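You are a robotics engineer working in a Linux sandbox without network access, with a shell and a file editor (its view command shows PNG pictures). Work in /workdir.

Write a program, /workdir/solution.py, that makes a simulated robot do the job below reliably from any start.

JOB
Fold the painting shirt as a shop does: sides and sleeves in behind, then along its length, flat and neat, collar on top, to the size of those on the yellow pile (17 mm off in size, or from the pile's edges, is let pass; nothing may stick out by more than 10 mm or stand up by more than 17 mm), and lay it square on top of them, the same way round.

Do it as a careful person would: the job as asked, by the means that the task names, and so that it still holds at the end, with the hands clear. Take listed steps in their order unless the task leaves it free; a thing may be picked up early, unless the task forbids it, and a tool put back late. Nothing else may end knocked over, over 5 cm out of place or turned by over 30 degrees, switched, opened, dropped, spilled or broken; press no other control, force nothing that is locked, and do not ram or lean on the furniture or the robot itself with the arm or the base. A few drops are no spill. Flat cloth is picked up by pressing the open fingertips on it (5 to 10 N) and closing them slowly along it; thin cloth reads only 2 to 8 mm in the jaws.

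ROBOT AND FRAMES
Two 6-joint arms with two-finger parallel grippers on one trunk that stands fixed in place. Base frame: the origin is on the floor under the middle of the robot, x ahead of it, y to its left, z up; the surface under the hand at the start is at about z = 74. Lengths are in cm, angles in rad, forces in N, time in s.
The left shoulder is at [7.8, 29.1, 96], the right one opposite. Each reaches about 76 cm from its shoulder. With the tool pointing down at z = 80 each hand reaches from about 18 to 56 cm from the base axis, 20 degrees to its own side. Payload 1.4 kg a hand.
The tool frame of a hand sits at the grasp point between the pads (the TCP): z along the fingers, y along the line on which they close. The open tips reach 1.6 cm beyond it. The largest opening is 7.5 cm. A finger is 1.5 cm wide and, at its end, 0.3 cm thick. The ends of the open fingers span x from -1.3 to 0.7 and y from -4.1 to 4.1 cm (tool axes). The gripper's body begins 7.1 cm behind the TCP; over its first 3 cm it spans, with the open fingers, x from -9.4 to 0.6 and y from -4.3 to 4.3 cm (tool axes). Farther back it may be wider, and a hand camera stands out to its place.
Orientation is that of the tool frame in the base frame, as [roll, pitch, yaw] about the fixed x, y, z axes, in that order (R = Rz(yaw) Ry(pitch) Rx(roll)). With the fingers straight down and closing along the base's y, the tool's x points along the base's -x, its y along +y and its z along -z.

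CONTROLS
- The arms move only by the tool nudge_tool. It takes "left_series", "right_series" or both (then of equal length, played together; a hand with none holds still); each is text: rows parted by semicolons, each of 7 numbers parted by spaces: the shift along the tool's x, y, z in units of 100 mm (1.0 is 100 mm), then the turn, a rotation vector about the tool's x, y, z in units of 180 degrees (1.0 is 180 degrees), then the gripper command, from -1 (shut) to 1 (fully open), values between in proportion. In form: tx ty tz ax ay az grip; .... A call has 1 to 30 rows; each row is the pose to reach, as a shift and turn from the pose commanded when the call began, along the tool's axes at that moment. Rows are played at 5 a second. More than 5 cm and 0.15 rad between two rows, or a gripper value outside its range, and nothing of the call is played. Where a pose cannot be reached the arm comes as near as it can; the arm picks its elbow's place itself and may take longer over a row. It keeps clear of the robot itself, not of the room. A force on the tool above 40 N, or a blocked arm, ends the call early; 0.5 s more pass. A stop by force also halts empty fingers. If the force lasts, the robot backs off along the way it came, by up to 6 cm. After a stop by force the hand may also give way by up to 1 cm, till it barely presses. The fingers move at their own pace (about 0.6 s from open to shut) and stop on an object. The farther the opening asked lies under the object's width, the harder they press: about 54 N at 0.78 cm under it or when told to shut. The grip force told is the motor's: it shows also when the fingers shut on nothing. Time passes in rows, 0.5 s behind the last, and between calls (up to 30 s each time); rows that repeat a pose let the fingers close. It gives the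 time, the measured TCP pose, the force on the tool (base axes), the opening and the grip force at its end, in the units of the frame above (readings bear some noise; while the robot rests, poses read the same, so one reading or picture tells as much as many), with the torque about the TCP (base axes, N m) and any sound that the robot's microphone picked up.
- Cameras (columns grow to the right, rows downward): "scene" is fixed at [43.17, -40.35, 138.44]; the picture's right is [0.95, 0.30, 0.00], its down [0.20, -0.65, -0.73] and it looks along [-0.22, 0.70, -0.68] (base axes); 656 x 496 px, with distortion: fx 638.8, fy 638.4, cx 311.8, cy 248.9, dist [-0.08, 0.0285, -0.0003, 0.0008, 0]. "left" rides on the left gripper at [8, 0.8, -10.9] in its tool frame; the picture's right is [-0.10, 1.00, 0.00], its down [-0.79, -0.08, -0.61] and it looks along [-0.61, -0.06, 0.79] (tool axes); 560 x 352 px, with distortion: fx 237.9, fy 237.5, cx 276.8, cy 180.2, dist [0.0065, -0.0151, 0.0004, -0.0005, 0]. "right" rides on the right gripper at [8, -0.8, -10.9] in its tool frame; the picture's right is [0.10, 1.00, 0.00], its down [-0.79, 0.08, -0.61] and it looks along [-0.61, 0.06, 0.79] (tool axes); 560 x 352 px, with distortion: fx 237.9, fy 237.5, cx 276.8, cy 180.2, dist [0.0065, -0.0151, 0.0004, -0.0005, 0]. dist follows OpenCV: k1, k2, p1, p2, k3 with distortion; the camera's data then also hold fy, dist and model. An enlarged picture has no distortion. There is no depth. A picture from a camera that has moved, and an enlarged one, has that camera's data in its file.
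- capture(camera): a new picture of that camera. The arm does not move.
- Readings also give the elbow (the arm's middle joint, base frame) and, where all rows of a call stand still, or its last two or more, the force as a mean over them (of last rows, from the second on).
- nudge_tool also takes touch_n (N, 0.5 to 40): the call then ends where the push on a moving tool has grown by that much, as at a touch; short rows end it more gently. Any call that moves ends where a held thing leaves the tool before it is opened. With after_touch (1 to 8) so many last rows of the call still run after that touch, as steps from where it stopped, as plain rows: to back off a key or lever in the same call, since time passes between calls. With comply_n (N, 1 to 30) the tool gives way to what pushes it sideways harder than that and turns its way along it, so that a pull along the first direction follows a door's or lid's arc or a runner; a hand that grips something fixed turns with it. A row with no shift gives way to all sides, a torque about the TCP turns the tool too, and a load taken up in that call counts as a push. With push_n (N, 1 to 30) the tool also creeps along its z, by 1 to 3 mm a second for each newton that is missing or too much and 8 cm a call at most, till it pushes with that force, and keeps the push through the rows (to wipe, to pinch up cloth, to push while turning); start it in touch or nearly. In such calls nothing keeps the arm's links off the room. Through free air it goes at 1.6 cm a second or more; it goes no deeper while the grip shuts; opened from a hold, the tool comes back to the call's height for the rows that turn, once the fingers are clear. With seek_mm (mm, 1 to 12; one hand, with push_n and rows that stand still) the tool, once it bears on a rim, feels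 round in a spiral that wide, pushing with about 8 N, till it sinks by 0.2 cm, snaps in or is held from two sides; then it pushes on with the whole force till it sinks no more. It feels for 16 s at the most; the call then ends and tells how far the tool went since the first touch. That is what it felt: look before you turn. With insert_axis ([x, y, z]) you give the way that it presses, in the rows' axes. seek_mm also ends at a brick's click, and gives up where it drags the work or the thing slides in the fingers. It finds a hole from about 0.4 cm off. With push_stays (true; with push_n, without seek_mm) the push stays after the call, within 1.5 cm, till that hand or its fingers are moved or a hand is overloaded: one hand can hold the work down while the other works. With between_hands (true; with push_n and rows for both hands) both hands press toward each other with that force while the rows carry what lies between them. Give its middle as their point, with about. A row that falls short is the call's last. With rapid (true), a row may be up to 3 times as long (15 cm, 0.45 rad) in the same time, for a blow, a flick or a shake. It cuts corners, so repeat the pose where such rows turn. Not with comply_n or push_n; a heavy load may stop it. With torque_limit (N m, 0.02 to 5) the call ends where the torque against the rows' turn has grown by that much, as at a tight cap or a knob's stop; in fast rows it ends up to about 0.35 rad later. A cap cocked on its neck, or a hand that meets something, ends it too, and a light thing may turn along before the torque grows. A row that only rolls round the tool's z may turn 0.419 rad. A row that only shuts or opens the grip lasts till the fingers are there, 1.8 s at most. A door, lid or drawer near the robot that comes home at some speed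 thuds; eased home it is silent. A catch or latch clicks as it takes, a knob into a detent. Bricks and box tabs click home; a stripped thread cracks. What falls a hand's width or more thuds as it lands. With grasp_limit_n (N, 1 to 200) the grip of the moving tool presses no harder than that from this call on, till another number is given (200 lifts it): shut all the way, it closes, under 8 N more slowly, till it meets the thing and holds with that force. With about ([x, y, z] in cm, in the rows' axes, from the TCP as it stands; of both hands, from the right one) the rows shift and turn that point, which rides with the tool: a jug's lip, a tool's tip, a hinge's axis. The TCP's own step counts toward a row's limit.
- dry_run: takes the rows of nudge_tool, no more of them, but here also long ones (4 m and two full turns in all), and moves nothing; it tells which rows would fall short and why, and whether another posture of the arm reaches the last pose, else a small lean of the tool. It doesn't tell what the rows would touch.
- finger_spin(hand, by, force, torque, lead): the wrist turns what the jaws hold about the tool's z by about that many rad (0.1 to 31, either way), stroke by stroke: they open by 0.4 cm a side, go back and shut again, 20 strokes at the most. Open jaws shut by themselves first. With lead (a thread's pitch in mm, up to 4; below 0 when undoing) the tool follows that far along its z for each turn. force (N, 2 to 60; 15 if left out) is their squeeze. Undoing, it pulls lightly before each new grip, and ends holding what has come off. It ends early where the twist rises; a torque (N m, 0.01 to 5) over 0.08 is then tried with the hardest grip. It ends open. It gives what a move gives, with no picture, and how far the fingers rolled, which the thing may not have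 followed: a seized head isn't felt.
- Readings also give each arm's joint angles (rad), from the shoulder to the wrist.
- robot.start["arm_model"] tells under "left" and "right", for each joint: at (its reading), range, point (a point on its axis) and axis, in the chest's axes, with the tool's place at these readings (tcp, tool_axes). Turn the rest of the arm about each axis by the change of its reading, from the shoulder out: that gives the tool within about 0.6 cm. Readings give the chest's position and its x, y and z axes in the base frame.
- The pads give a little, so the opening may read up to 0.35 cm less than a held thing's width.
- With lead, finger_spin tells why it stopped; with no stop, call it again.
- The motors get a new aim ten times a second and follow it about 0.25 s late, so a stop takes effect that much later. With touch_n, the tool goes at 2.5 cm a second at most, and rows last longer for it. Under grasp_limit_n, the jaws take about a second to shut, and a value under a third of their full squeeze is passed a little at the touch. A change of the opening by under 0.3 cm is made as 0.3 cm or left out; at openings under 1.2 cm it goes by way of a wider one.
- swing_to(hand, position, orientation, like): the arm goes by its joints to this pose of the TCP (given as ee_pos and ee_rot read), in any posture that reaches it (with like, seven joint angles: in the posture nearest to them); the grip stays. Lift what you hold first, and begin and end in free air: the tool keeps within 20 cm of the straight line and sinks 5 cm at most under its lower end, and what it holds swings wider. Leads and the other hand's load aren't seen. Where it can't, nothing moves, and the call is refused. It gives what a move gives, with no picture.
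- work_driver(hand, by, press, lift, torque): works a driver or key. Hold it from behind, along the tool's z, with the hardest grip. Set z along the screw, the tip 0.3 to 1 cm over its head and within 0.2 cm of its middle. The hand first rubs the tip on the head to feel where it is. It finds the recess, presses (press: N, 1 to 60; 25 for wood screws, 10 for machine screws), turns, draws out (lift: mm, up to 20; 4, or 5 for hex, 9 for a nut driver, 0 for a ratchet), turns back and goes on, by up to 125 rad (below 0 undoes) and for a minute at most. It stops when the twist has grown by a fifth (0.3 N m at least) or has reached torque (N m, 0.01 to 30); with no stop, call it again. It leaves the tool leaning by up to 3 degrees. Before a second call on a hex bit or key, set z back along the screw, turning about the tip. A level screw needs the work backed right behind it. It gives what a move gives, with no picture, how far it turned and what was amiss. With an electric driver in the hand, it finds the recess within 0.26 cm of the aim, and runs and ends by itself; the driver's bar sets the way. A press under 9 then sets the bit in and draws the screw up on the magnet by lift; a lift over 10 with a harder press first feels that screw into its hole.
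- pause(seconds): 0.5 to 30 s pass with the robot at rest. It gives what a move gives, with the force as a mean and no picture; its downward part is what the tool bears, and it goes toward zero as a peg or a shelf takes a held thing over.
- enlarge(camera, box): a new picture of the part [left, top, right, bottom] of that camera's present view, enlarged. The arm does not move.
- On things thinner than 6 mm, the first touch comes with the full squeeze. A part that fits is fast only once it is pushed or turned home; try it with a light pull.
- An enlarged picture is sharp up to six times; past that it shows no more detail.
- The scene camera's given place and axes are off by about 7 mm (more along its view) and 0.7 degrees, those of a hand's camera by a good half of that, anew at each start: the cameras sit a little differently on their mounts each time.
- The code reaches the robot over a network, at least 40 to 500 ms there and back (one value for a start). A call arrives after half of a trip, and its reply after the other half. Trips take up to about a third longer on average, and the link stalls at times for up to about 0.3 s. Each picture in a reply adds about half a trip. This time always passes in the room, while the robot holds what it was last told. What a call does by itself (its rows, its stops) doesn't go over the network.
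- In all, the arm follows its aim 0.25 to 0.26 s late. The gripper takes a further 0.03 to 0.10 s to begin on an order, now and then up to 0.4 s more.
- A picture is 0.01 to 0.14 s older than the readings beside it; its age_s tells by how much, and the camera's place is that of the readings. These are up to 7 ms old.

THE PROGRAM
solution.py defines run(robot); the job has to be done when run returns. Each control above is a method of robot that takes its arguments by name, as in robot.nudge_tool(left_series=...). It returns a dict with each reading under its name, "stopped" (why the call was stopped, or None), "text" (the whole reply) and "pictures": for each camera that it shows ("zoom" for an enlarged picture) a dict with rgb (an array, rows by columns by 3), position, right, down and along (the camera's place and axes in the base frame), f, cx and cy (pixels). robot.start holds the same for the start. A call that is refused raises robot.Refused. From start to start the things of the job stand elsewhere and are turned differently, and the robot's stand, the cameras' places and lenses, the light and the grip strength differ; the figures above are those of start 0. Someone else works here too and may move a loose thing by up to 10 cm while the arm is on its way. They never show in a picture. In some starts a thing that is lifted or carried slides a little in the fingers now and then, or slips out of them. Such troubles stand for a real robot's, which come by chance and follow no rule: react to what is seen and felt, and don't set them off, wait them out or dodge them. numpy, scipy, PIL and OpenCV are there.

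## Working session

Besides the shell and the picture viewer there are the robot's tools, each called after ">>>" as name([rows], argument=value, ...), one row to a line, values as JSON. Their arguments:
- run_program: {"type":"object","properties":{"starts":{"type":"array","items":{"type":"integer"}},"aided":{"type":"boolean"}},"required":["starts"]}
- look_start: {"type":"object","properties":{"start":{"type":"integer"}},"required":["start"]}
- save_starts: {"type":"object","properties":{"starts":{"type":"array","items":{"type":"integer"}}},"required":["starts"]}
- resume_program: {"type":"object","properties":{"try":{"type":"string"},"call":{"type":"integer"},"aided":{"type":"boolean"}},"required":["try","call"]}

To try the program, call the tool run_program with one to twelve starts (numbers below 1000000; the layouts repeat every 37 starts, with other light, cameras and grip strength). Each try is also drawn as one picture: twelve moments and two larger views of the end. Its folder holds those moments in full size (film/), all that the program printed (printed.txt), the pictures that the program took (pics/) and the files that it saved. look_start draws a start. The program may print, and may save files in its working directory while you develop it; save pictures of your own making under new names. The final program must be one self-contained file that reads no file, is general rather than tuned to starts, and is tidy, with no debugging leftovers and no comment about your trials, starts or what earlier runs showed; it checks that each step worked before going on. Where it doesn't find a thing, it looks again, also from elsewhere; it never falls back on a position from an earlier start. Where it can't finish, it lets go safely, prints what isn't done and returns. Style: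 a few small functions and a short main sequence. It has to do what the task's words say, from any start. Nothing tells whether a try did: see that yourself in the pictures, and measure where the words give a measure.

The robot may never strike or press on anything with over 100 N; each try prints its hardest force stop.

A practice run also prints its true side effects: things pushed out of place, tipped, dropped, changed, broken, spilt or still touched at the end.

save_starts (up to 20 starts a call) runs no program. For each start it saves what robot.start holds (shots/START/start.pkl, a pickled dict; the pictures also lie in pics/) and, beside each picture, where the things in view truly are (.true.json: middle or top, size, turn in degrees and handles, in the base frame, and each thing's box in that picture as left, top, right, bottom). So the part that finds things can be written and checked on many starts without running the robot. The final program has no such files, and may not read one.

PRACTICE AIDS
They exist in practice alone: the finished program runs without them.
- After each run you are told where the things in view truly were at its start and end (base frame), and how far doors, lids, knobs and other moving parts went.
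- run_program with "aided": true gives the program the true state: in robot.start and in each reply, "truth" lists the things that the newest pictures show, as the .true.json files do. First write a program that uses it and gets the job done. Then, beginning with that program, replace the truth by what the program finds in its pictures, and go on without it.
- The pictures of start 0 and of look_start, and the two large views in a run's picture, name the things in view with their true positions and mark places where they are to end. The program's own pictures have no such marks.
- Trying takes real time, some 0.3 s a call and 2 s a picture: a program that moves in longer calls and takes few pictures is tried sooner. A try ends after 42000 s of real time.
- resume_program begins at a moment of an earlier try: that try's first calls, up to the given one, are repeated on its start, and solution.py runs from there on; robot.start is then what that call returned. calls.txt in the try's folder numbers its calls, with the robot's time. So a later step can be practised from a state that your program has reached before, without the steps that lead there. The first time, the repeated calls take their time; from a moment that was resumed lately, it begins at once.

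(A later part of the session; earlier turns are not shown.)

```bash
cd /workdir && sed -n 830,1220p solution.py
```

```text
    x = robust_fit([(np.arange(3 * layers), edge_miss), (np.arange(3), eye_miss)],
                   np.r_[top.values(), [0, 0, 0] * (layers - 1)],
                   np.r_[5, 5, 0.3, [0.25, 0.25, 0.015] * (layers - 1)], (3, 2, 1, 1, 0.5, 0.5))
    return Frame(*x[:3]), np.minimum(abs(edge_miss(x)), 1.5).mean()


def nearer_arm(rig, point):
    return rig.left if point[1] > 0 else rig.right


def find_pile(rig, shirt):
    """Look for the pile where it is expected, then round the table. With no shirt, that lies on it."""
    layers = 2 if shirt else 3
    for spot in ([rig.pile.origin] if rig.pile else []) + list(PILE_SEARCH):
        for _ in range(3):
            views = look_down(rig, [nearer_arm(rig, spot)], spot + 4 * UP, (0.7, -0.7))
            points = edge_points(views, LAYERS[layers - 1])
            if shirt:
                points = points[outside(shirt.place.local(edge_points(views, CLOTH)), shirt.outline()) > 2]
            x, y, angle = rough_place(points, FOLDED).values()
            angles = angle % (np.pi / 2) + np.arange(-2, 2) * np.pi / 2
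            if rig.pile:
                angles = [max(angles, key=lambda angle: np.cos(angle - rig.pile.angle))]
            pile, miss = min((fit_pile(views, Frame(x, y, angle), layers) for angle in angles), key=lambda fit: fit[1])
            if miss > 0.9:
                break
            spot, last = pile.origin, spot
            if np.linalg.norm(spot - last) < 4:
                rig.pile = pile
                return
    raise Failed("the pile was not found")


class Shirt:
    """Where the shirt lies (origin in the middle of the hem), and how far in its sides are folded."""

    def __init__(self, place, folds):
        self.place, self.folds = place, folds

    def outline(self):
        def half(fold):
            if fold is None:
                return HALF
            return np.r_[[(0, fold[0]), (44.2 - 0.395 * (fold[1] - 6.4), fold[1])], HALF[5:]]
        return np.r_[half(self.folds.get(1)), (half(self.folds.get(-1))[:-1] * [1, -1])[::-1]]


def fit_shirt(views, points, guess):
    """The shirt, folded like guess, that best meets these edge points, and how far it misses."""
    def shirt(x):
        return Shirt(Frame(*x[:3]), dict(zip(guess.folds, x[3:].reshape(-1, 2))))

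    def edge_miss(x):
        return outside(shirt(x).place.local(points), shirt(x).outline())

    def eye_miss(x):
        return np.tile(Frame(*x).local(eyes.mean(0)) - EYES, 200)

    x = np.r_[guess.place.values(), np.ravel(list(guess.folds.values()))]
    points = points[edge_miss(x) < 6]
    eyes = eye_points(views, CLOTH + 0.4 * len(guess.folds), guess.place.at(*EYES))
    if eyes is None or len(points) < 200:
        return guess, np.inf
    x = robust_fit([(np.arange(len(x)), edge_miss), (np.arange(3), eye_miss)], x,
                   np.r_[5, 5, 0.2, [2] * (len(x) - 3)], (4, 3, 2, 1, 1, 0.5, 0.5))
    return shirt(x), np.minimum(abs(edge_miss(x)), 3).mean()


def measure_shirt(rig, expected):
    """Look at the shirt from above; if it is not where it was expected, look again where it is."""
    for _ in range(3):
        views = look_down(rig, rig.arms, expected.place.at(22, 0), (expected.place.angle + np.pi / 2,))
        points = edge_points(views, CLOTH + 0.2 * len(expected.folds))
        points = points[outside(rig.pile.local(edge_points(views, LAYERS[0])), FOLDED) > 4]
        shirt, miss = fit_shirt(views, points, expected)
        if miss < 0.9:
            return shirt
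        expected = Shirt(rough_place(points, expected.outline()), expected.folds)
    raise Failed("the shirt does not lie flat")


# ----------------------------------------------------------------- folding

def crease_line(place, side, crease):
    """The line that lies so far from the shirt's middle at its hem and at its shoulder."""
    return place.moved(21.3, side * np.mean(crease), side * (crease[1] - crease[0]) / 42)


def side_holds(rig):
    return [grips for a in (16.5, -16.5) for grips in either_way({rig.left: (a, 0), rig.right: (-a, 0)})]


def first_side(rig, shirt):
    """The side away from the pile, unless the other one is much easier to reach, now or afterwards."""
    def effort(side):
        crease = crease_line(shirt.place, side, FIRST_CREASE)
        miss = holds(rig, line(crease.origin, crease.angle), side_holds(rig))[0][2]
        aside = abs(work_place(shirt.place, side).at(21.5, 0)[1] - 8)
        return miss + 0.2 * aside + 1.5 * (side * rig.pile.origin[1] > 0)
    return min((1, -1), key=effort)


def work_place(place, side):
    """Where the first fold lays the shirt down, so that both hands reach it well afterwards."""
    middle, angle = place.at(21.5, 0), np.clip(place.angle, 0.17, 0.26)
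    x = max(middle[0] - 4, min(middle[0], 43))
    goal = Frame(x, 9 - 2 * side + 0.8 * (x - 43), angle).moved(-21.5, 0)
    drag = min(side * (goal.at(a, 0) - place.at(a, 0))[1] for a in (0, 43))
    return Frame(goal.origin[0], goal.origin[1] + side * max(0, -drag), angle)


@contextmanager
def or_lay_back(rig, path):
    """If something fails while the cloth hangs from the hands, lower it back along this path."""
    try:
        yield
    except Failed:
        away = [sum(np.linalg.norm(postures[arm] - arm.joints) for arm in postures) for postures in path]
        follow(rig, path[max(np.argmin(away), 1):0:-1])
        raise


def carry(rig, path):
    with or_lay_back(rig, path):
        follow(rig, path[1:])
        check_hold(rig)


def tuck_side(rig, start, end, side, drag):
    """Lift the shirt by a crease, so that the side hangs down, and lay it over that side."""
    stages = ((start, 2, 5, 0), (start, 11, 16, 0), (end, 16, 18, 0), (end, 15.5, 14.5, 0), (end, 4, 3.3, 0.14),
              (end, -drag, 1.2, 0.2), (end, -drag - 2, 4, 0.2), (end, -drag - 2, 10, 0.1))
    keys = [line(start.origin, start.angle)]
    keys += [line(place.at(0, -side * inward, height), place.angle, -side * tilt, taut=1)
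             for place, inward, height, tilt in stages]
    counts = [2, 4, 2 + int(np.linalg.norm((keys[3] - keys[2])[:3]) / 4), 1, 6, 3, 2, 2]
    path = plan(rig, between(keys, counts), side_holds(rig))
    pinch(rig, path, openings=(4,), force=8, thickness=0.24)
    carry(rig, path[:-4])
    release(rig, path[-5:], 2.5)


def fold_side(rig, shirt, side, crease):
    """Fold one side in behind; gives the shirt as it is seen to lie afterwards."""
    for _ in range(3):
        goal, drag = (shirt.place, 2.4) if shirt.folds else (work_place(shirt.place, side), 3.7)
        start, end = (crease_line(place, side, crease) for place in (shirt.place, goal))
        if attempt(rig, tuck_side, start, end, side, drag):
            return measure_shirt(rig, Shirt(goal.moved(0, side * 4.5), {**shirt.folds, side: np.array(crease)}))
        shirt = measure_shirt(rig, shirt)
        find_pile(rig, shirt)
    raise Failed("a side could not be folded in")


def second_crease(first):
    """The second crease makes up for most of what the first one is off at the shoulder."""
    return np.subtract(SECOND_CREASE, [0, 0.7 * np.clip(first[1] - FIRST_CREASE[1], -1, 1)])


def cross_grips(rig):
    """How the hands hold the narrow shirt: close together, so that they also hold both sleeves."""
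    return {rig.left: (-HALF_GRIP, 0.82, 0), rig.right: (HALF_GRIP, -0.52, 0)}


def across(place, a, height, *hold):
    return line(place.at(a, 0, height), place.angle - np.pi / 2, *hold)


def laying_keys(pile):
    return [across(pile, *key) for key in LAYING]


def lifting_path(rig, shirt):
    """The way from the middle of the narrow shirt up, until it hangs double, and over the pile."""
    left, right = shirt.folds[1], shirt.folds[-1]
    crease = shirt.place.moved(CROSS_CREASE, (left - right).mean() / 2, np.diff(left - right)[0] / 86)
    keys = [across(crease, *key) for key in LIFTING] + laying_keys(rig.pile)[:1]
    return plan(rig, between(keys, [2, 5, 2, 10]), [cross_grips(rig)])


def laying_path(rig, goal):
    """The way down that lays the doubled shirt at goal, and the way off it."""
    path = plan(rig, between(laying_keys(goal), [3, 6, 3, 2, 2]), [cross_grips(rig)])
    return path[:-4], path[-5:]


def swung(place, aside, angle):
    """The place of a folded shirt, moved to its left and turned about its fold."""
    return place.moved(-10.3, aside, angle).moved(10.3, 0)


def collar_turn(rig, shirt):
    """How far the collar has turned, now that the ridge has drawn it toward the hands."""
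    def miss(x):
        return outside(neck.moved(*x).local(points) + HALF[-1], shirt.outline())

    neck = shirt.place.moved(HALF[-1, 0] - RIDGE, -1)
    view = View(rig, rig.right)
    points = edge_points([view], CLOTH + 0.45)
    points = points[(abs(neck.local(points) - [2.5, 0]) < [4, 12]).all(1)]
    ahead, _, turned = robust_fit([(np.arange(3), miss)], np.zeros(3), np.array([3, 2, 0.2]), (3, 2, 1.5, 1.5, 1.5))
    if ahead > 3:
        raise Failed("the hands took up too little cloth")
    return np.clip(turned, -0.15, 0.15)


def watch_pile(rig):
    """With the shirt hanging over it: if the pile has left its place, go by its owl."""
    view = View(rig, rig.right)
    eyes = eye_points([view], LAYERS[1] + 0.5, rig.pile.origin, 14)
    shift = np.zeros(2) if eyes is None else rig.pile.local(eyes).mean(0) - FOLDED_EYES
    if np.linalg.norm(shift) > 3:
        rig.pile = rig.pile.moved(*shift)


def landing(rig, goal):
    """Before the hands let go: how far to the left of their expected places the pile and the collar lie."""
    views = [View(rig, rig.right)]
    corner = rig.pile.local(edge_points(views, LAYERS[1])) - [-9.5, -8.8]
    collar = goal.local(edge_points(views, LAYERS[2] + 0.4)) - [10, -0.3]
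    corner, collar = corner[(abs(corner) < 2.5).all(1), 1], collar[(abs(collar) < [6, 14]).all(1), 1]
    eyes = eye_points(views, LAYERS[2] + 0.4, goal.origin, 6)
    if eyes is None or min(len(corner), len(collar)) < 30:
        return 0.0, 0.0
    middles = (collar.min() + collar.max()) / 2, goal.local(eyes.mean(0))[1] + 0.2
    return np.clip([corner.min(), np.mean(middles)], -2, 2)


def drape(rig, shirt):
    """Fold the shirt along its length and lay it on the pile; if it lands askew, lift and lay it again."""
    laying_path(rig, rig.pile)     # fails before the shirt is touched if the pile is out of reach
    lifting = lifting_path(rig, shirt)
    pinch(rig, lifting, openings=(6, 7.3), force=10, thickness=0.45)
    turned = collar_turn(rig, shirt)
    carry(rig, lifting)
    watch_pile(rig)
    goal = swung(rig.pile, 0.5, -0.008 - 0.28 * turned)
    with or_lay_back(rig, lifting):
        down, away = laying_path(rig, goal)
    follow(rig, down)
    pile_aside, collar_aside = landing(rig, goal)
    if abs(collar_aside - pile_aside) > ASKEW:
        goal = swung(goal, 0.8 * pile_aside, -collar_aside / 20)
        again, away = laying_path(rig, goal)
        follow(rig, down[::-1])
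        follow(rig, again)
    check_hold(rig)
    release(rig, away, 3)


def fold_onto_pile(rig, shirt):
    for _ in range(3):
        for _ in range(2):
            slide_pile(rig, shirt, within_reach(rig))
        if attempt(rig, drape, shirt):
            return
        shirt = measure_shirt(rig, shirt)
        find_pile(rig, shirt)
    raise Failed("the shirt could not be laid on the pile")


def pat(rig):
    """Press the folded shirt flat with the open fingertips, spot by spot."""
    arm = nearer_arm(rig, rig.pile.origin)
    spots = [line(rig.pile.at(a, b, 5), rig.pile.angle) for a, b in PAT_SPOTS]
    path = plan(rig, spots, either_way({arm: (0, 0)}), level=True)
    approach(rig, {arm: arm.true(path[0][arm])}, path[0], 5)
    rows = []
    for touch in path:
        above, near, down = shifted(touch, 5.5 * UP), shifted(touch, 1.5 * UP), {arm: arm.pressing(touch[arm], 5)}
        rows += [above, above, near, touch, down, down, near, above, above]
    follow(rig, rows + [shifted(path[-1], 11 * UP)], 5)


def pile_outline(rig, views):
    """The edge points that hang together with the pile; the floor beyond the table looks yellow too."""
    points = rig.pile.local(edge_points(views, LAYERS[2]))
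    points = points[(abs(points) < PILE_HALF + 4).all(1)]
    on_pile = outside(points, FOLDED) < 1
    if on_pile.sum() < 100:
        raise Failed("the pile's edges do not show")
    groups = fclusterdata(points, 1, "distance")
    return points[np.isin(groups, groups[on_pile])]


def inspect(rig):
    """Look whether the shirt lies face up on the pile and keeps to its edges."""
    views = look_down(rig, [nearer_arm(rig, rig.pile.origin)], rig.pile.at(0, 0, 5), (0.7, -0.7))
    if eye_points(views, LAYERS[2] + 0.6, rig.pile.origin, 4) is None:
        raise Failed("the shirt does not lie face up in the middle of the pile")
    low, high = np.percentile(pile_outline(rig, views), (0.5, 99.5), axis=0)
    print("The pile with the shirt on it measures %.1f by %.1f cm." % tuple(high - low))
    if np.max([-low - PILE_HALF, high - PILE_HALF, high - low - 2 * PILE_HALF]) > TOLERANCE:
        raise Failed("the shirt reaches too far over the pile's edges")


# ---------------------------------------------------------------- the pile

def within_reach(rig):
    """Among the places to which the pile can be slid sideways, a near one that both hands reach well."""
    def effort(place):
        trial = copy(rig)
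        trial.pile = place
        high, low = (first_postures(trial, cross_grips(rig), laying_keys(place)[i])[1] for i in (0, 3))
        way = np.linalg.norm(place.origin - rig.pile.origin)
        return 2 * high + low + 0.5 * max(0, 31 - place.origin[0]) + 0.03 * way + 0.4 * (way > 0)

    inward = -np.sign(rig.pile.origin[1])
    arcs = [(inward * way, way * curve * DEGREE) for way in np.arange(4, abs(rig.pile.origin[1]) - 20, 3)
            for curve in np.linspace(-2.2, 2.2, 9)]
    places = [rig.pile.moved(-way * np.sin(swing / 2), way * np.cos(swing / 2), swing) for way, swing in arcs]
    places = [place for place in places if abs(place.origin[1]) < 36 and abs(place.angle - 0.15) < 0.3]
    return min([rig.pile] + places, key=effort)


def push_pile(rig, goal):
    """Push the pile's lowest shirt to goal with the open fingers, along an arc."""
    now, arm = rig.pile, nearer_arm(rig, rig.pile.origin)
    way = goal.origin - now.origin
    length = np.linalg.norm(way)
    swing = np.clip(goal.angle - now.angle, -2.7 * DEGREE * length, 2.7 * DEGREE * length)
    face = min(range(4), key=lambda face: way @ heading(now.angle + swing / 2 + face * np.pi / 2))
    edge = PILE_HALF[face % 2] + 0.4

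    def row(share, gap, height):
        middle = now.origin + share * way + share * (1 - share) * swing / 2 * np.cross(way, UP)
        place = Frame(*middle[:2], now.angle + share * swing + face * np.pi / 2)
        return line(place.at(edge + gap, 0, height), place.angle)

    rows = [row(0, 3.5, 9), row(0, 3.5, 5), row(0, 3.5, 1.6), row(0, 2, 1.3), row(0, 1, 1.3),
            *[row(share, 0, 0.9) for share in np.linspace(0, 1, 2 + int(length / 1.2))],
            row(1, 0, 0.9), row(1, 3, 1), row(1, 4, 6), row(1, 4, 14)]
    rig.pile = None
    try:
        path = plan(rig, rows, [{arm: (0, -0.25, 0)}], level=True)
        approach(rig, {arm: arm.true(path[0][arm])}, path[0], OPEN)
        follow(rig, path[:2], OPEN)
        if disturbed(rig):
            raise Failed("something was moved")
        sag = 0
        for first in range(2, len(path), 3):
            on_table = arm.force[2] > 6
            sag = max(sag + (0.5 if on_table else -0.2), arm.true(arm.aim)[0][2] - arm.pose()[0][2])
            follow(rig, [shifted(postures, sag * UP) for postures in path[first:first + 3]], OPEN)
    finally:
        rig.pile = goal


def slide_pile(rig, shirt, goal):
    """Unless the pile is near goal, push it there and look where it has got to."""
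    if np.linalg.norm(goal.origin - rig.pile.origin) > 2.9:
        attempt(rig, push_pile, goal)
        find_pile(rig, shirt)


def put_pile_back(rig, shirt, home):
    for _ in range(3):
        slide_pile(rig, shirt, home)
    if np.linalg.norm(home.origin - rig.pile.origin) > 4.5:
        raise Failed("the pile is not back in its place")


# ----------------------------------------------------------------- the job

@contextmanager
def safely(rig, job):
    try:
        yield
    except (Failed, rig.robot.Refused) as error:
        print("Not done: %s; %s." % (job, error))
        withdraw(rig)


def run(robot):
    rig, home = Rig(robot), None
    with safely(rig, "folding the shirt onto the pile"):
        shirt = Shirt(find_shirt(rig), {})
        find_pile(rig, shirt)
        side = first_side(rig, shirt)
        shirt = fold_side(rig, shirt, side, FIRST_CREASE)
        shirt = fold_side(rig, shirt, -side, second_crease(shirt.folds[side]))
        find_pile(rig, shirt)
        home = rig.pile
        fold_onto_pile(rig, shirt)
        shirt = None
        attempt(rig, pat)
        inspect(rig)
    if home:
        with safely(rig, "putting the pile back"):
            put_pile_back(rig, shirt, home)
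```

>>> run_program(starts=[1205,1206,1207,1209,1210,1211,1212,1213,1214,1215,1216,1217])

```text
start 1205: the program ran to its end; ended at 325 s after 167 calls; force stops 0; side effects: none; picture: runs/080_start1205/film.png
truly, at the start (base frame, cm): painting shirt middle [50.7, 8.5, 74.2], its own corners (two of the hem, then the upper outer ends) [[23.8, 18.1, 74.2], [33.0, -13.9, 74.2], [68.7, -12.6, 74.3], [54.6, 35.8, 74.2]], the middle of its top edge [70.2, 14.1, 74.2], 100% lying open; folded painting shirt middle [41.0, -35.5, 77.1], turned -60.0 degrees; folded painting shirt middle [41.6, -35.0, 75.0], turned -62.0 degrees
truly, at the end (base frame, cm): painting shirt middle [39.9, -35.8, 79.2], its own corners (two of the hem, then the upper outer ends) [[47.3, -29.0, 78.5], [50.0, -32.9, 78.6], [40.6, -29.7, 79.5], [46.7, -38.6, 79.3]], the middle of its top edge [50.3, -31.6, 78.4], 27% lying open; folded painting shirt middle [40.9, -35.7, 77.1], turned -63.0 degrees; folded painting shirt middle [41.7, -35.3, 75.0], turned -63.0 degrees
The pile with the shirt on it measures 22.4 by 19.0 cm.

start 1206: the program ran to its end; ended at 292 s after 174 calls; force stops 0; side effects: none; picture: runs/080_start1206/film.png
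truly, at the start (base frame, cm): painting shirt middle [45.9, 0.9, 74.2], its own corners (two of the hem, then the upper outer ends) [[20.2, 13.3, 74.2], [26.0, -19.5, 74.2], [61.6, -22.0, 74.3], [52.9, 27.8, 74.3]], the middle of its top edge [65.9, 4.4, 74.2], 100% lying open; folded painting shirt middle [32.9, -40.6, 77.1], turned -112.0 degrees; folded painting shirt middle [33.8, -40.2, 75.0], turned -115.0 degrees
truly, at the end (base frame, cm): painting shirt middle [32.4, -40.3, 79.5], its own corners (two of the hem, then the upper outer ends) [[41.6, -42.6, 78.5], [38.6, -45.6, 78.5], [37.7, -37.5, 79.9], [33.5, -46.9, 79.7]], the middle of its top edge [42.5, -44.2, 78.3], 25% lying open; folded painting shirt middle [33.8, -40.3, 77.1], turned -112.0 degrees; folded painting shirt middle [34.6, -40.3, 75.0], turned -113.0 degrees
The pile with the shirt on it measures 22.3 by 18.0 cm.

start 1207: the program ran to its end; ended at 312 s after 140 calls; force stops 0; side effects: none; picture: runs/080_start1207/film.png
truly, at the start (base frame, cm): painting shirt middle [43.9, 2.6, 74.2], its own corners (two of the hem, then the upper outer ends) [[18.6, 15.8, 74.2], [23.3, -17.1, 74.2], [58.8, -20.8, 74.3], [51.7, 29.2, 74.3]], the middle of its top edge [64.0, 5.5, 74.2], 100% lying open; folded painting shirt middle [31.0, -32.4, 77.1], turned -90.0 degrees; folded painting shirt middle [32.0, -32.1, 75.0], turned -92.0 degrees
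truly, at the end (base frame, cm): painting shirt middle [30.1, -32.3, 79.2], its own corners (two of the hem, then the upper outer ends) [[40.0, -27.5, 78.6], [39.4, -34.8, 78.6], [33.3, -27.2, 79.5], [34.8, -37.9, 79.1]], the middle of its top edge [41.8, -32.0, 78.3], 28% lying open; folded painting shirt middle [31.0, -32.4, 77.1], turned -90.0 degrees; folded painting shirt middle [32.0, -32.1, 75.0], turned -92.0 degrees
The pile with the shirt on it measures 22.9 by 19.3 cm.

start 1209: the program ran to its end; ended at 307 s after 168 calls; force stops 0; side effects: none; picture: runs/080_start1209/film.png
truly, at the start (base frame, cm): painting shirt middle [43.1, 6.0, 74.2], its own corners (two of the hem, then the upper outer ends) [[17.0, 17.6, 74.2], [23.8, -15.0, 74.2], [59.5, -16.3, 74.3], [49.2, 33.1, 74.3]], the middle of its top edge [63.0, 10.2, 74.2], 100% lying open; folded painting shirt middle [35.4, -41.6, 77.1], turned -77.0 degrees; folded painting shirt middle [36.5, -40.4, 75.0], turned -80.0 degrees
truly, at the end (base frame, cm): painting shirt middle [35.3, -41.6, 79.3], its own corners (two of the hem, then the upper outer ends) [[45.3, -37.4, 78.7], [41.5, -41.9, 78.3], [39.5, -35.8, 80.1], [40.0, -46.3, 79.1]], the middle of its top edge [46.4, -39.3, 78.6], 27% lying open; folded painting shirt middle [35.3, -41.2, 77.1], turned -80.0 degrees; folded painting shirt middle [36.4, -40.3, 75.0], turned -81.0 degrees
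The pile with the shirt on it measures 23.0 by 18.7 cm.

start 1210: the program ran to its end; ended at 319 s after 190 calls; force stops 0; side effects: none; picture: runs/080_start1210/film.png
truly, at the start (base frame, cm): painting shirt middle [43.3, 2.0, 74.2], its own corners (two of the hem, then the upper outer ends) [[21.4, 20.2, 74.2], [19.1, -13.0, 74.2], [53.0, -24.0, 74.3], [56.5, 26.3, 74.3]], the middle of its top edge [63.5, 0.6, 74.2], 100% lying open; folded painting shirt middle [31.2, -41.9, 77.1], turned -75.0 degrees; folded painting shirt middle [32.2, -40.6, 75.0], turned -78.0 degrees
truly, at the end (base frame, cm): painting shirt middle [31.7, -40.9, 79.4], its own corners (two of the hem, then the upper outer ends) [[39.3, -35.3, 78.7], [40.4, -43.4, 78.5], [33.9, -35.7, 80.4], [36.5, -44.3, 79.3]], the middle of its top edge [43.2, -39.4, 78.2], 27% lying open; folded painting shirt middle [32.0, -41.2, 77.1], turned -78.0 degrees; folded painting shirt middle [33.1, -40.1, 75.0], turned -78.0 degrees
The pile with the shirt on it measures 23.4 by 19.6 cm.

start 1211: the program ran to its end; ended at 307 s after 164 calls; force stops 0; side effects: none; picture: runs/080_start1211/film.png
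truly, at the start (base frame, cm): painting shirt middle [46.9, 2.2, 74.2], its own corners (two of the hem, then the upper outer ends) [[22.5, 17.0, 74.2], [25.2, -16.2, 74.2], [60.4, -22.0, 74.3], [56.3, 28.3, 74.3]], the middle of its top edge [67.1, 3.9, 74.2], 100% lying open; folded painting shirt middle [39.0, -41.1, 77.1], turned -93.0 degrees; folded painting shirt middle [40.0, -41.1, 75.0], turned -96.0 degrees
truly, at the end (base frame, cm): painting shirt middle [38.7, -40.7, 79.2], its own corners (two of the hem, then the upper outer ends) [[48.5, -38.9, 78.5], [47.4, -43.9, 78.8], [43.4, -36.2, 79.7], [44.7, -45.0, 79.1]], the middle of its top edge [49.9, -42.1, 78.3], 27% lying open; folded painting shirt middle [39.5, -40.8, 77.1], turned -97.0 degrees; folded painting shirt middle [40.5, -41.1, 75.0], turned -97.0 degrees
The pile with the shirt on it measures 22.5 by 19.9 cm.

start 1212: the program ran to its end; ended at 352 s after 164 calls; force stops 0; side effects: none; picture: runs/080_start1212/film.png
truly, at the start (base frame, cm): painting shirt middle [43.6, 4.6, 74.2], its own corners (two of the hem, then the upper outer ends) [[23.1, 24.5, 74.2], [18.3, -8.5, 74.2], [51.2, -22.0, 74.3], [58.6, 27.9, 74.3]], the middle of its top edge [63.7, 1.6, 74.2], 100% lying open; folded painting shirt middle [37.7, -42.9, 77.1], turned -68.0 degrees; folded painting shirt middle [38.5, -42.1, 75.0], turned -71.0 degrees
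truly, at the end (base frame, cm): painting shirt middle [35.6, -43.2, 79.3], its own corners (two of the hem, then the upper outer ends) [[44.4, -38.5, 79.2], [45.6, -42.5, 78.9], [37.8, -39.4, 79.4], [40.2, -48.7, 79.2]], the middle of its top edge [45.8, -40.7, 78.3], 26% lying open; folded painting shirt middle [36.8, -43.1, 77.1], turned -71.0 degrees; folded painting shirt middle [37.6, -42.4, 75.0], turned -72.0 degrees
The pile with the shirt on it measures 22.6 by 18.9 cm.

start 1213: the program ran to its end; ended at 296 s after 172 calls; force stops 0; side effects: none; picture: runs/080_start1213/film.png
truly, at the start (base frame, cm): painting shirt middle [43.9, 6.8, 74.2], its own corners (two of the hem, then the upper outer ends) [[17.6, 17.9, 74.2], [25.0, -14.6, 74.2], [60.7, -15.2, 74.3], [49.4, 34.0, 74.3]], the middle of its top edge [63.7, 11.4, 74.2], 100% lying open; folded painting shirt middle [31.8, -35.1, 77.1], turned -109.0 degrees; folded painting shirt middle [32.7, -34.8, 75.0], turned -112.0 degrees
truly, at the end (base frame, cm): painting shirt middle [31.7, -34.0, 79.3], its own corners (two of the hem, then the upper outer ends) [[42.3, -31.5, 78.5], [40.3, -38.8, 78.7], [35.2, -31.3, 79.5], [33.7, -40.3, 79.2]], the middle of its top edge [41.9, -39.0, 78.4], 27% lying open; folded painting shirt middle [32.5, -34.9, 77.1], turned -110.0 degrees; folded painting shirt middle [33.3, -35.0, 75.0], turned -111.0 degrees
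The pile with the shirt on it measures 22.7 by 19.0 cm.

start 1214: the program ran to its end; ended at 300 s after 169 calls; force stops 0; side effects: none; picture: runs/080_start1214/film.png
truly, at the start (base frame, cm): painting shirt middle [43.3, -2.7, 74.2], its own corners (two of the hem, then the upper outer ends) [[20.9, 14.9, 74.2], [19.5, -18.4, 74.2], [53.7, -28.4, 74.3], [55.8, 22.0, 74.3]], the middle of its top edge [63.6, -3.6, 74.2], 100% lying open; folded painting shirt middle [33.6, -38.9, 77.1], turned -84.0 degrees; folded painting shirt middle [34.8, -38.1, 75.0], turned -87.0 degrees
truly, at the end (base frame, cm): painting shirt middle [32.6, -38.5, 79.3], its own corners (two of the hem, then the upper outer ends) [[42.0, -34.8, 79.0], [41.6, -37.6, 79.2], [36.4, -32.4, 80.5], [37.2, -43.1, 79.1]], the middle of its top edge [42.7, -38.7, 78.3], 26% lying open; folded painting shirt middle [33.2, -38.7, 77.1], turned -86.0 degrees; folded painting shirt middle [34.4, -38.2, 75.0], turned -88.0 degrees
The pile with the shirt on it measures 22.1 by 19.0 cm.

start 1215: the program ran to its end; ended at 305 s after 141 calls; force stops 0; side effects: none; picture: runs/080_start1215/film.png
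truly, at the start (base frame, cm): painting shirt middle [46.0, 4.4, 74.2], its own corners (two of the hem, then the upper outer ends) [[21.5, 19.0, 74.2], [24.4, -14.2, 74.2], [59.6, -19.8, 74.3], [55.3, 30.5, 74.3]], the middle of its top edge [66.2, 6.1, 74.2], 100% lying open; folded painting shirt middle [37.5, -32.8, 77.1], turned -84.0 degrees; folded painting shirt middle [38.7, -32.0, 75.0], turned -87.0 degrees
truly, at the end (base frame, cm): painting shirt middle [36.4, -33.1, 79.3], its own corners (two of the hem, then the upper outer ends) [[46.1, -31.0, 78.9], [45.8, -34.0, 78.8], [38.7, -27.7, 79.5], [41.3, -39.2, 79.0]], the middle of its top edge [47.7, -32.3, 78.4], 26% lying open; folded painting shirt middle [37.5, -32.8, 77.1], turned -84.0 degrees; folded painting shirt middle [38.7, -32.0, 75.0], turned -87.0 degrees
The pile with the shirt on it measures 22.5 by 18.6 cm.

start 1216: the program ran to its end; ended at 367 s after 174 calls; force stops 0; side effects: none; picture: runs/080_start1216/film.png
truly, at the start (base frame, cm): painting shirt middle [45.7, 1.2, 74.2], its own corners (two of the hem, then the upper outer ends) [[19.7, 13.0, 74.2], [26.3, -19.7, 74.2], [61.9, -21.2, 74.3], [51.9, 28.2, 74.2]], the middle of its top edge [65.6, 5.2, 74.2], 100% lying open; folded painting shirt middle [33.0, -45.5, 77.1], turned -117.0 degrees; folded painting shirt middle [33.8, -45.1, 75.0], turned -119.0 degrees
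truly, at the end (base frame, cm): painting shirt middle [34.4, -45.2, 79.3], its own corners (two of the hem, then the upper outer ends) [[44.5, -47.0, 78.7], [41.2, -51.6, 79.0], [40.1, -42.1, 80.2], [35.3, -51.7, 79.5]], the middle of its top edge [43.2, -50.2, 78.3], 27% lying open; folded painting shirt middle [34.4, -45.6, 77.1], turned -118.0 degrees; folded painting shirt middle [35.2, -45.3, 75.0], turned -119.0 degrees
The pile with the shirt on it measures 22.8 by 18.2 cm.

start 1217: the program ran to its end; ended at 355 s after 172 calls; force stops 0; side effects: none; picture: runs/080_start1217/film.png
truly, at the start (base frame, cm): painting shirt middle [47.6, -4.3, 74.2], its own corners (two of the hem, then the upper outer ends) [[22.2, 8.7, 74.2], [27.2, -24.3, 74.2], [62.8, -27.5, 74.3], [55.1, 22.4, 74.3]], the middle of its top edge [67.7, -1.2, 74.2], 100% lying open; folded painting shirt middle [34.3, -43.5, 77.1], turned -92.0 degrees; folded painting shirt middle [35.3, -43.4, 75.0], turned -94.0 degrees
truly, at the end (base frame, cm): painting shirt middle [33.3, -42.3, 79.3], its own corners (two of the hem, then the upper outer ends) [[43.7, -39.4, 78.7], [41.8, -45.9, 79.4], [36.8, -39.3, 79.5], [36.0, -49.6, 79.1]], the middle of its top edge [44.7, -43.5, 78.3], 26% lying open; folded painting shirt middle [34.6, -43.0, 77.1], turned -95.0 degrees; folded painting shirt middle [35.6, -43.2, 75.0], turned -95.0 degrees
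The pile with the shirt on it measures 22.7 by 18.0 cm.
```

```bash
cd /workdir && export OMP_NUM_THREADS=1 && python un.py 080 both; cat tr.py; cat un.py
```

```text
"tr.py: lines 'start midx midy neckx necky hem1x hem1y hem2x hem2y pilex piley yaw'"
import sys,numpy as np
R=[]
for l in sys.stdin:
    n,*v=map(float,l.split()); a=np.radians(v[-1]+90); M=np.array([[np.cos(a),-np.sin(a)],[np.sin(a),np.cos(a)]]); p=(np.reshape(v[:8],(4,2))-v[8:10])@M
    R.append(np.r_[p[0],p[1],p[2:].mean(0),p[2,1]-p[3,1]]); print('%d mid %5.1f %4.1f neck %4.1f %4.1f hem %4.1f %4.1f gap %.1f'%(n,*R[-1]))
print(np.mean(R,0).round(2),np.std(R,0).round(2))
"un.py RUN: the last two hand pictures of each unaided try, rectified and centred on the packet"
import sys,glob,json,cv2,numpy as np,dsol as s
from fin import rect
from scipy import ndimage as ndi
k,h=9,15; A=[];B=[]
for d in sorted(glob.glob(f'/workdir/runs/{sys.argv[1]}_*')):
    fs=sorted(glob.glob(d+'/pics/*_right.png')+glob.glob(d+'/pics/*_left.png'))[-2:]; out=[]
    for f in fs:
        p=json.load(open(f[:-3]+'json')); p['rgb']=cv2.imread(f)[...,::-1].copy(); cam=s.given_pose(p)
        e=s.on_plane(s.eye_sights(p),cam,80.2); F=s.Frame(*np.median(e,0)[:2],0)
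        for i in range(3):
            im=rect(cam,p,F,79.3,k,h+3*(i==0)); m=ndi.binary_fill_holes(s.colours(dict(rgb=im[...,::-1]))[0]); l=ndi.label(m)[0]; m=ndi.binary_erosion(l==l[l.shape[0]//2,l.shape[1]//2])
            (x,y),(w,L),a=cv2.minAreaRect(np.argwhere(m)[:,::-1].astype(np.float32))
            while a>45: a,w,L=a-90,L,w
            while a<-45: a,w,L=a+90,L,w
            if i<2: F=F.moved((l.shape[0]/2-y)/k,(l.shape[1]/2-x)/k,-np.radians(a))
        for g,c in ((0,(0,0,255)),(1.7,(255,255,255))): cv2.rectangle(im,(int((h-1-9.45-g)*k),int((h-11.45-g)*k)),(int((h-1+9.45+g)*k),int((h+11.45+g)*k)),c)
        cv2.putText(im,'%s W%.1f L%.1f a%.0f'%(d.split('start')[-1],w/k,L/k,np.degrees(F.angle)),(2,12),0,.45,(0,0,0),1); out.append(im)
    A.append(out[0]); B.append(out[1])
for X in (A,B): X+=[A[0]*0]*(-len(X)%6)
cv2.imwrite('/workdir/pics/U.png',np.vstack([np.hstack(X[i:i+6]) for i in range(0,len(A),6) for X in ((A,B) if len(sys.argv)>2 else (A,))]))
```

View /workdir/pics/U.png

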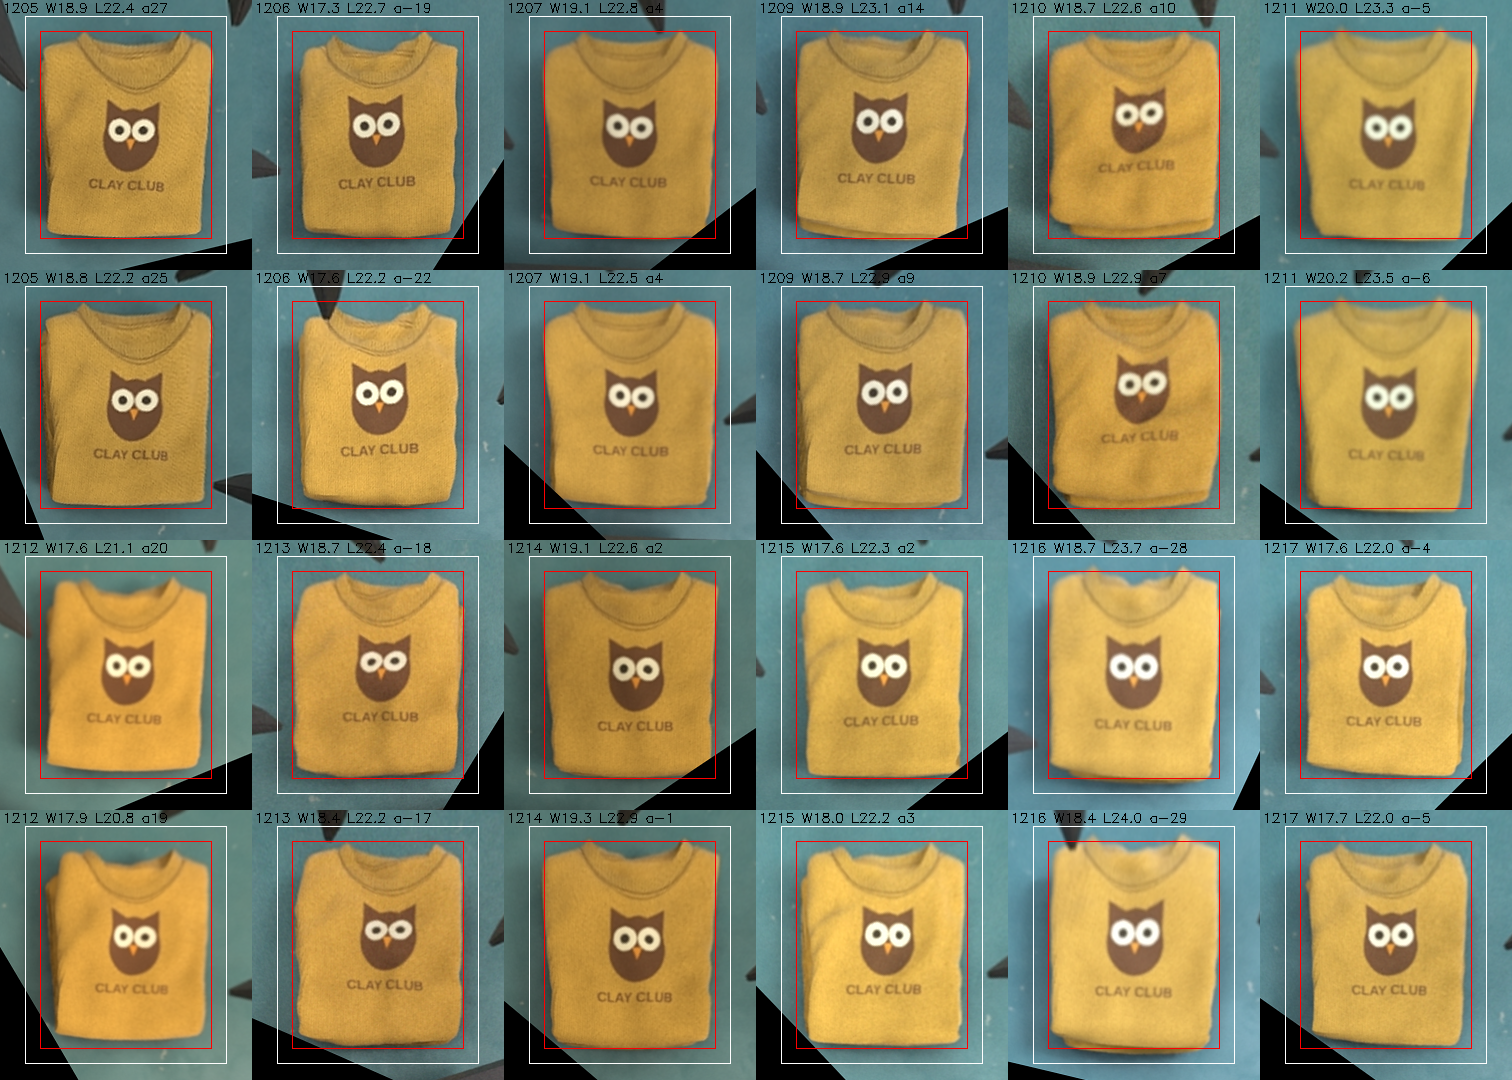

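```bash
cd /workdir && python tr.py <<E
1205 39.9 -35.8 50.3 -31.6 47.3 -29.0 50.0 -32.9 40.9 -35.7 -63
1206 32.4 -40.3 42.5 -44.2 41.6 -42.6 38.6 -45.6 33.8 -40.3 -112
1207 30.1 -32.3 41.8 -32.0 40.0 -27.5 39.4 -34.8 31.0 -32.4 -90
1209 35.3 -41.6 46.4 -39.3 45.3 -37.4 41.5 -41.9 35.3 -41.2 -80
1210 31.7 -40.9 43.2 -39.4 39.3 -35.3 40.4 -43.4 32.0 -41.2 -78
1211 38.7 -40.7 49.9 -42.1 48.5 -38.9 47.4 -43.9 39.5 -40.8 -97
1212 35.6 -43.2 45.8 -40.7 44.4 -38.5 45.6 -42.5 36.8 -43.1 -71
1213 31.7 -34.0 41.9 -39.0 42.3 -31.5 40.3 -38.8 32.5 -34.9 -110
1214 32.6 -38.5 42.7 -38.7 42.0 -34.8 41.6 -37.6 33.2 -38.7 -86
1215 36.4 -33.1 47.7 -32.3 46.1 -31.0 45.8 -34.0 37.5 -32.8 -84
1216 34.4 -45.2 43.2 -50.2 44.5 -47.0 41.2 -51.6 34.4 -45.6 -118
1217 33.3 -42.3 44.7 -43.5 43.7 -39.4 41.8 -45.9 34.6 -43.0 -95
E
```

```text
1205 mid  -0.9  0.4 neck 10.2 -0.6 hem  9.1  0.7 gap 4.7
1206 mid  -1.3 -0.5 neck  9.5 -0.4 hem  7.3 -1.2 gap 3.9
1207 mid  -0.9  0.1 neck 10.8  0.4 hem  8.7  1.2 gap 7.3
1209 mid  -0.1 -0.4 neck 11.3 -0.1 hem  8.2  0.1 gap 3.8
1210 mid  -0.2  0.4 neck 11.3 -0.6 hem  8.1  0.2 gap 8.2
1211 mid  -0.8  0.0 neck 10.5 -0.0 hem  8.5  0.4 gap 5.1
1212 mid  -1.2  0.3 neck  9.3 -0.7 hem  8.6 -0.2 gap 4.2
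1213 mid  -1.1  0.6 neck 10.2 -0.6 hem  8.4  2.8 gap 7.5
1214 mid  -0.6  0.2 neck  9.5 -0.7 hem  8.8  1.9 gap 2.8
1215 mid  -1.1 -0.2 neck 10.2 -0.6 hem  8.4 -0.6 gap 3.0
1216 mid  -0.2  0.4 neck  9.9  0.1 hem  9.2  0.7 gap 5.6
1217 mid  -1.4  0.6 neck 10.1  0.4 hem  8.1  1.1 gap 6.6
[-0.81  0.15 10.24 -0.27  8.44  0.6   5.22] [0.43 0.34 0.63 0.39 0.49 1.03 1.75]
```

```bash
cd /workdir && ls -t *.py *.sh | head -20; ls runs/078_* runs/079_*; cat runs/079_*/printed.txt | head -20; cat runs/079_*/calls.txt | tail -12; for s in 1210 1212 1213; do tail -2 runs/080_start$s/calls.txt | cut -c1-200; done
```

```text
solution.py
dsol.py
t24.py
mock.py
t23.py
rg8.py
rq.py
as.py
fr.py
fw.py
t22.py
rg5.py
dold.py
t21.py
rg7.py
rg6.py
tr.py
t20.py
cr.py
wb3.py
runs/078_start1202:
calls.txt
film
film.png
log.txt
pics
printed.txt
side_E.pkl
solution.py
views_C.pkl

runs/079_start1195:
calls.txt
film
film.png
log.txt
pics
printed.txt
side_E.pkl
solution.py
views_C.pkl
171 301.1 s capture
172 302.4 s swing_to
173 302.5 s capture
174 303.7 s swing_to
175 303.8 s capture
176 305.0 s swing_to
177 305.1 s capture
178 306.8 s swing_to
179 308.2 s nudge_tool
180 308.3 s capture
181 309.8 s nudge_tool
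182 311.3 s swing_to
189 318.3 s swing_to
190 318.4 s capture
163 351.4 s swing_to
164 351.8 s capture
171 295.9 s swing_to
172 296.1 s capture
```

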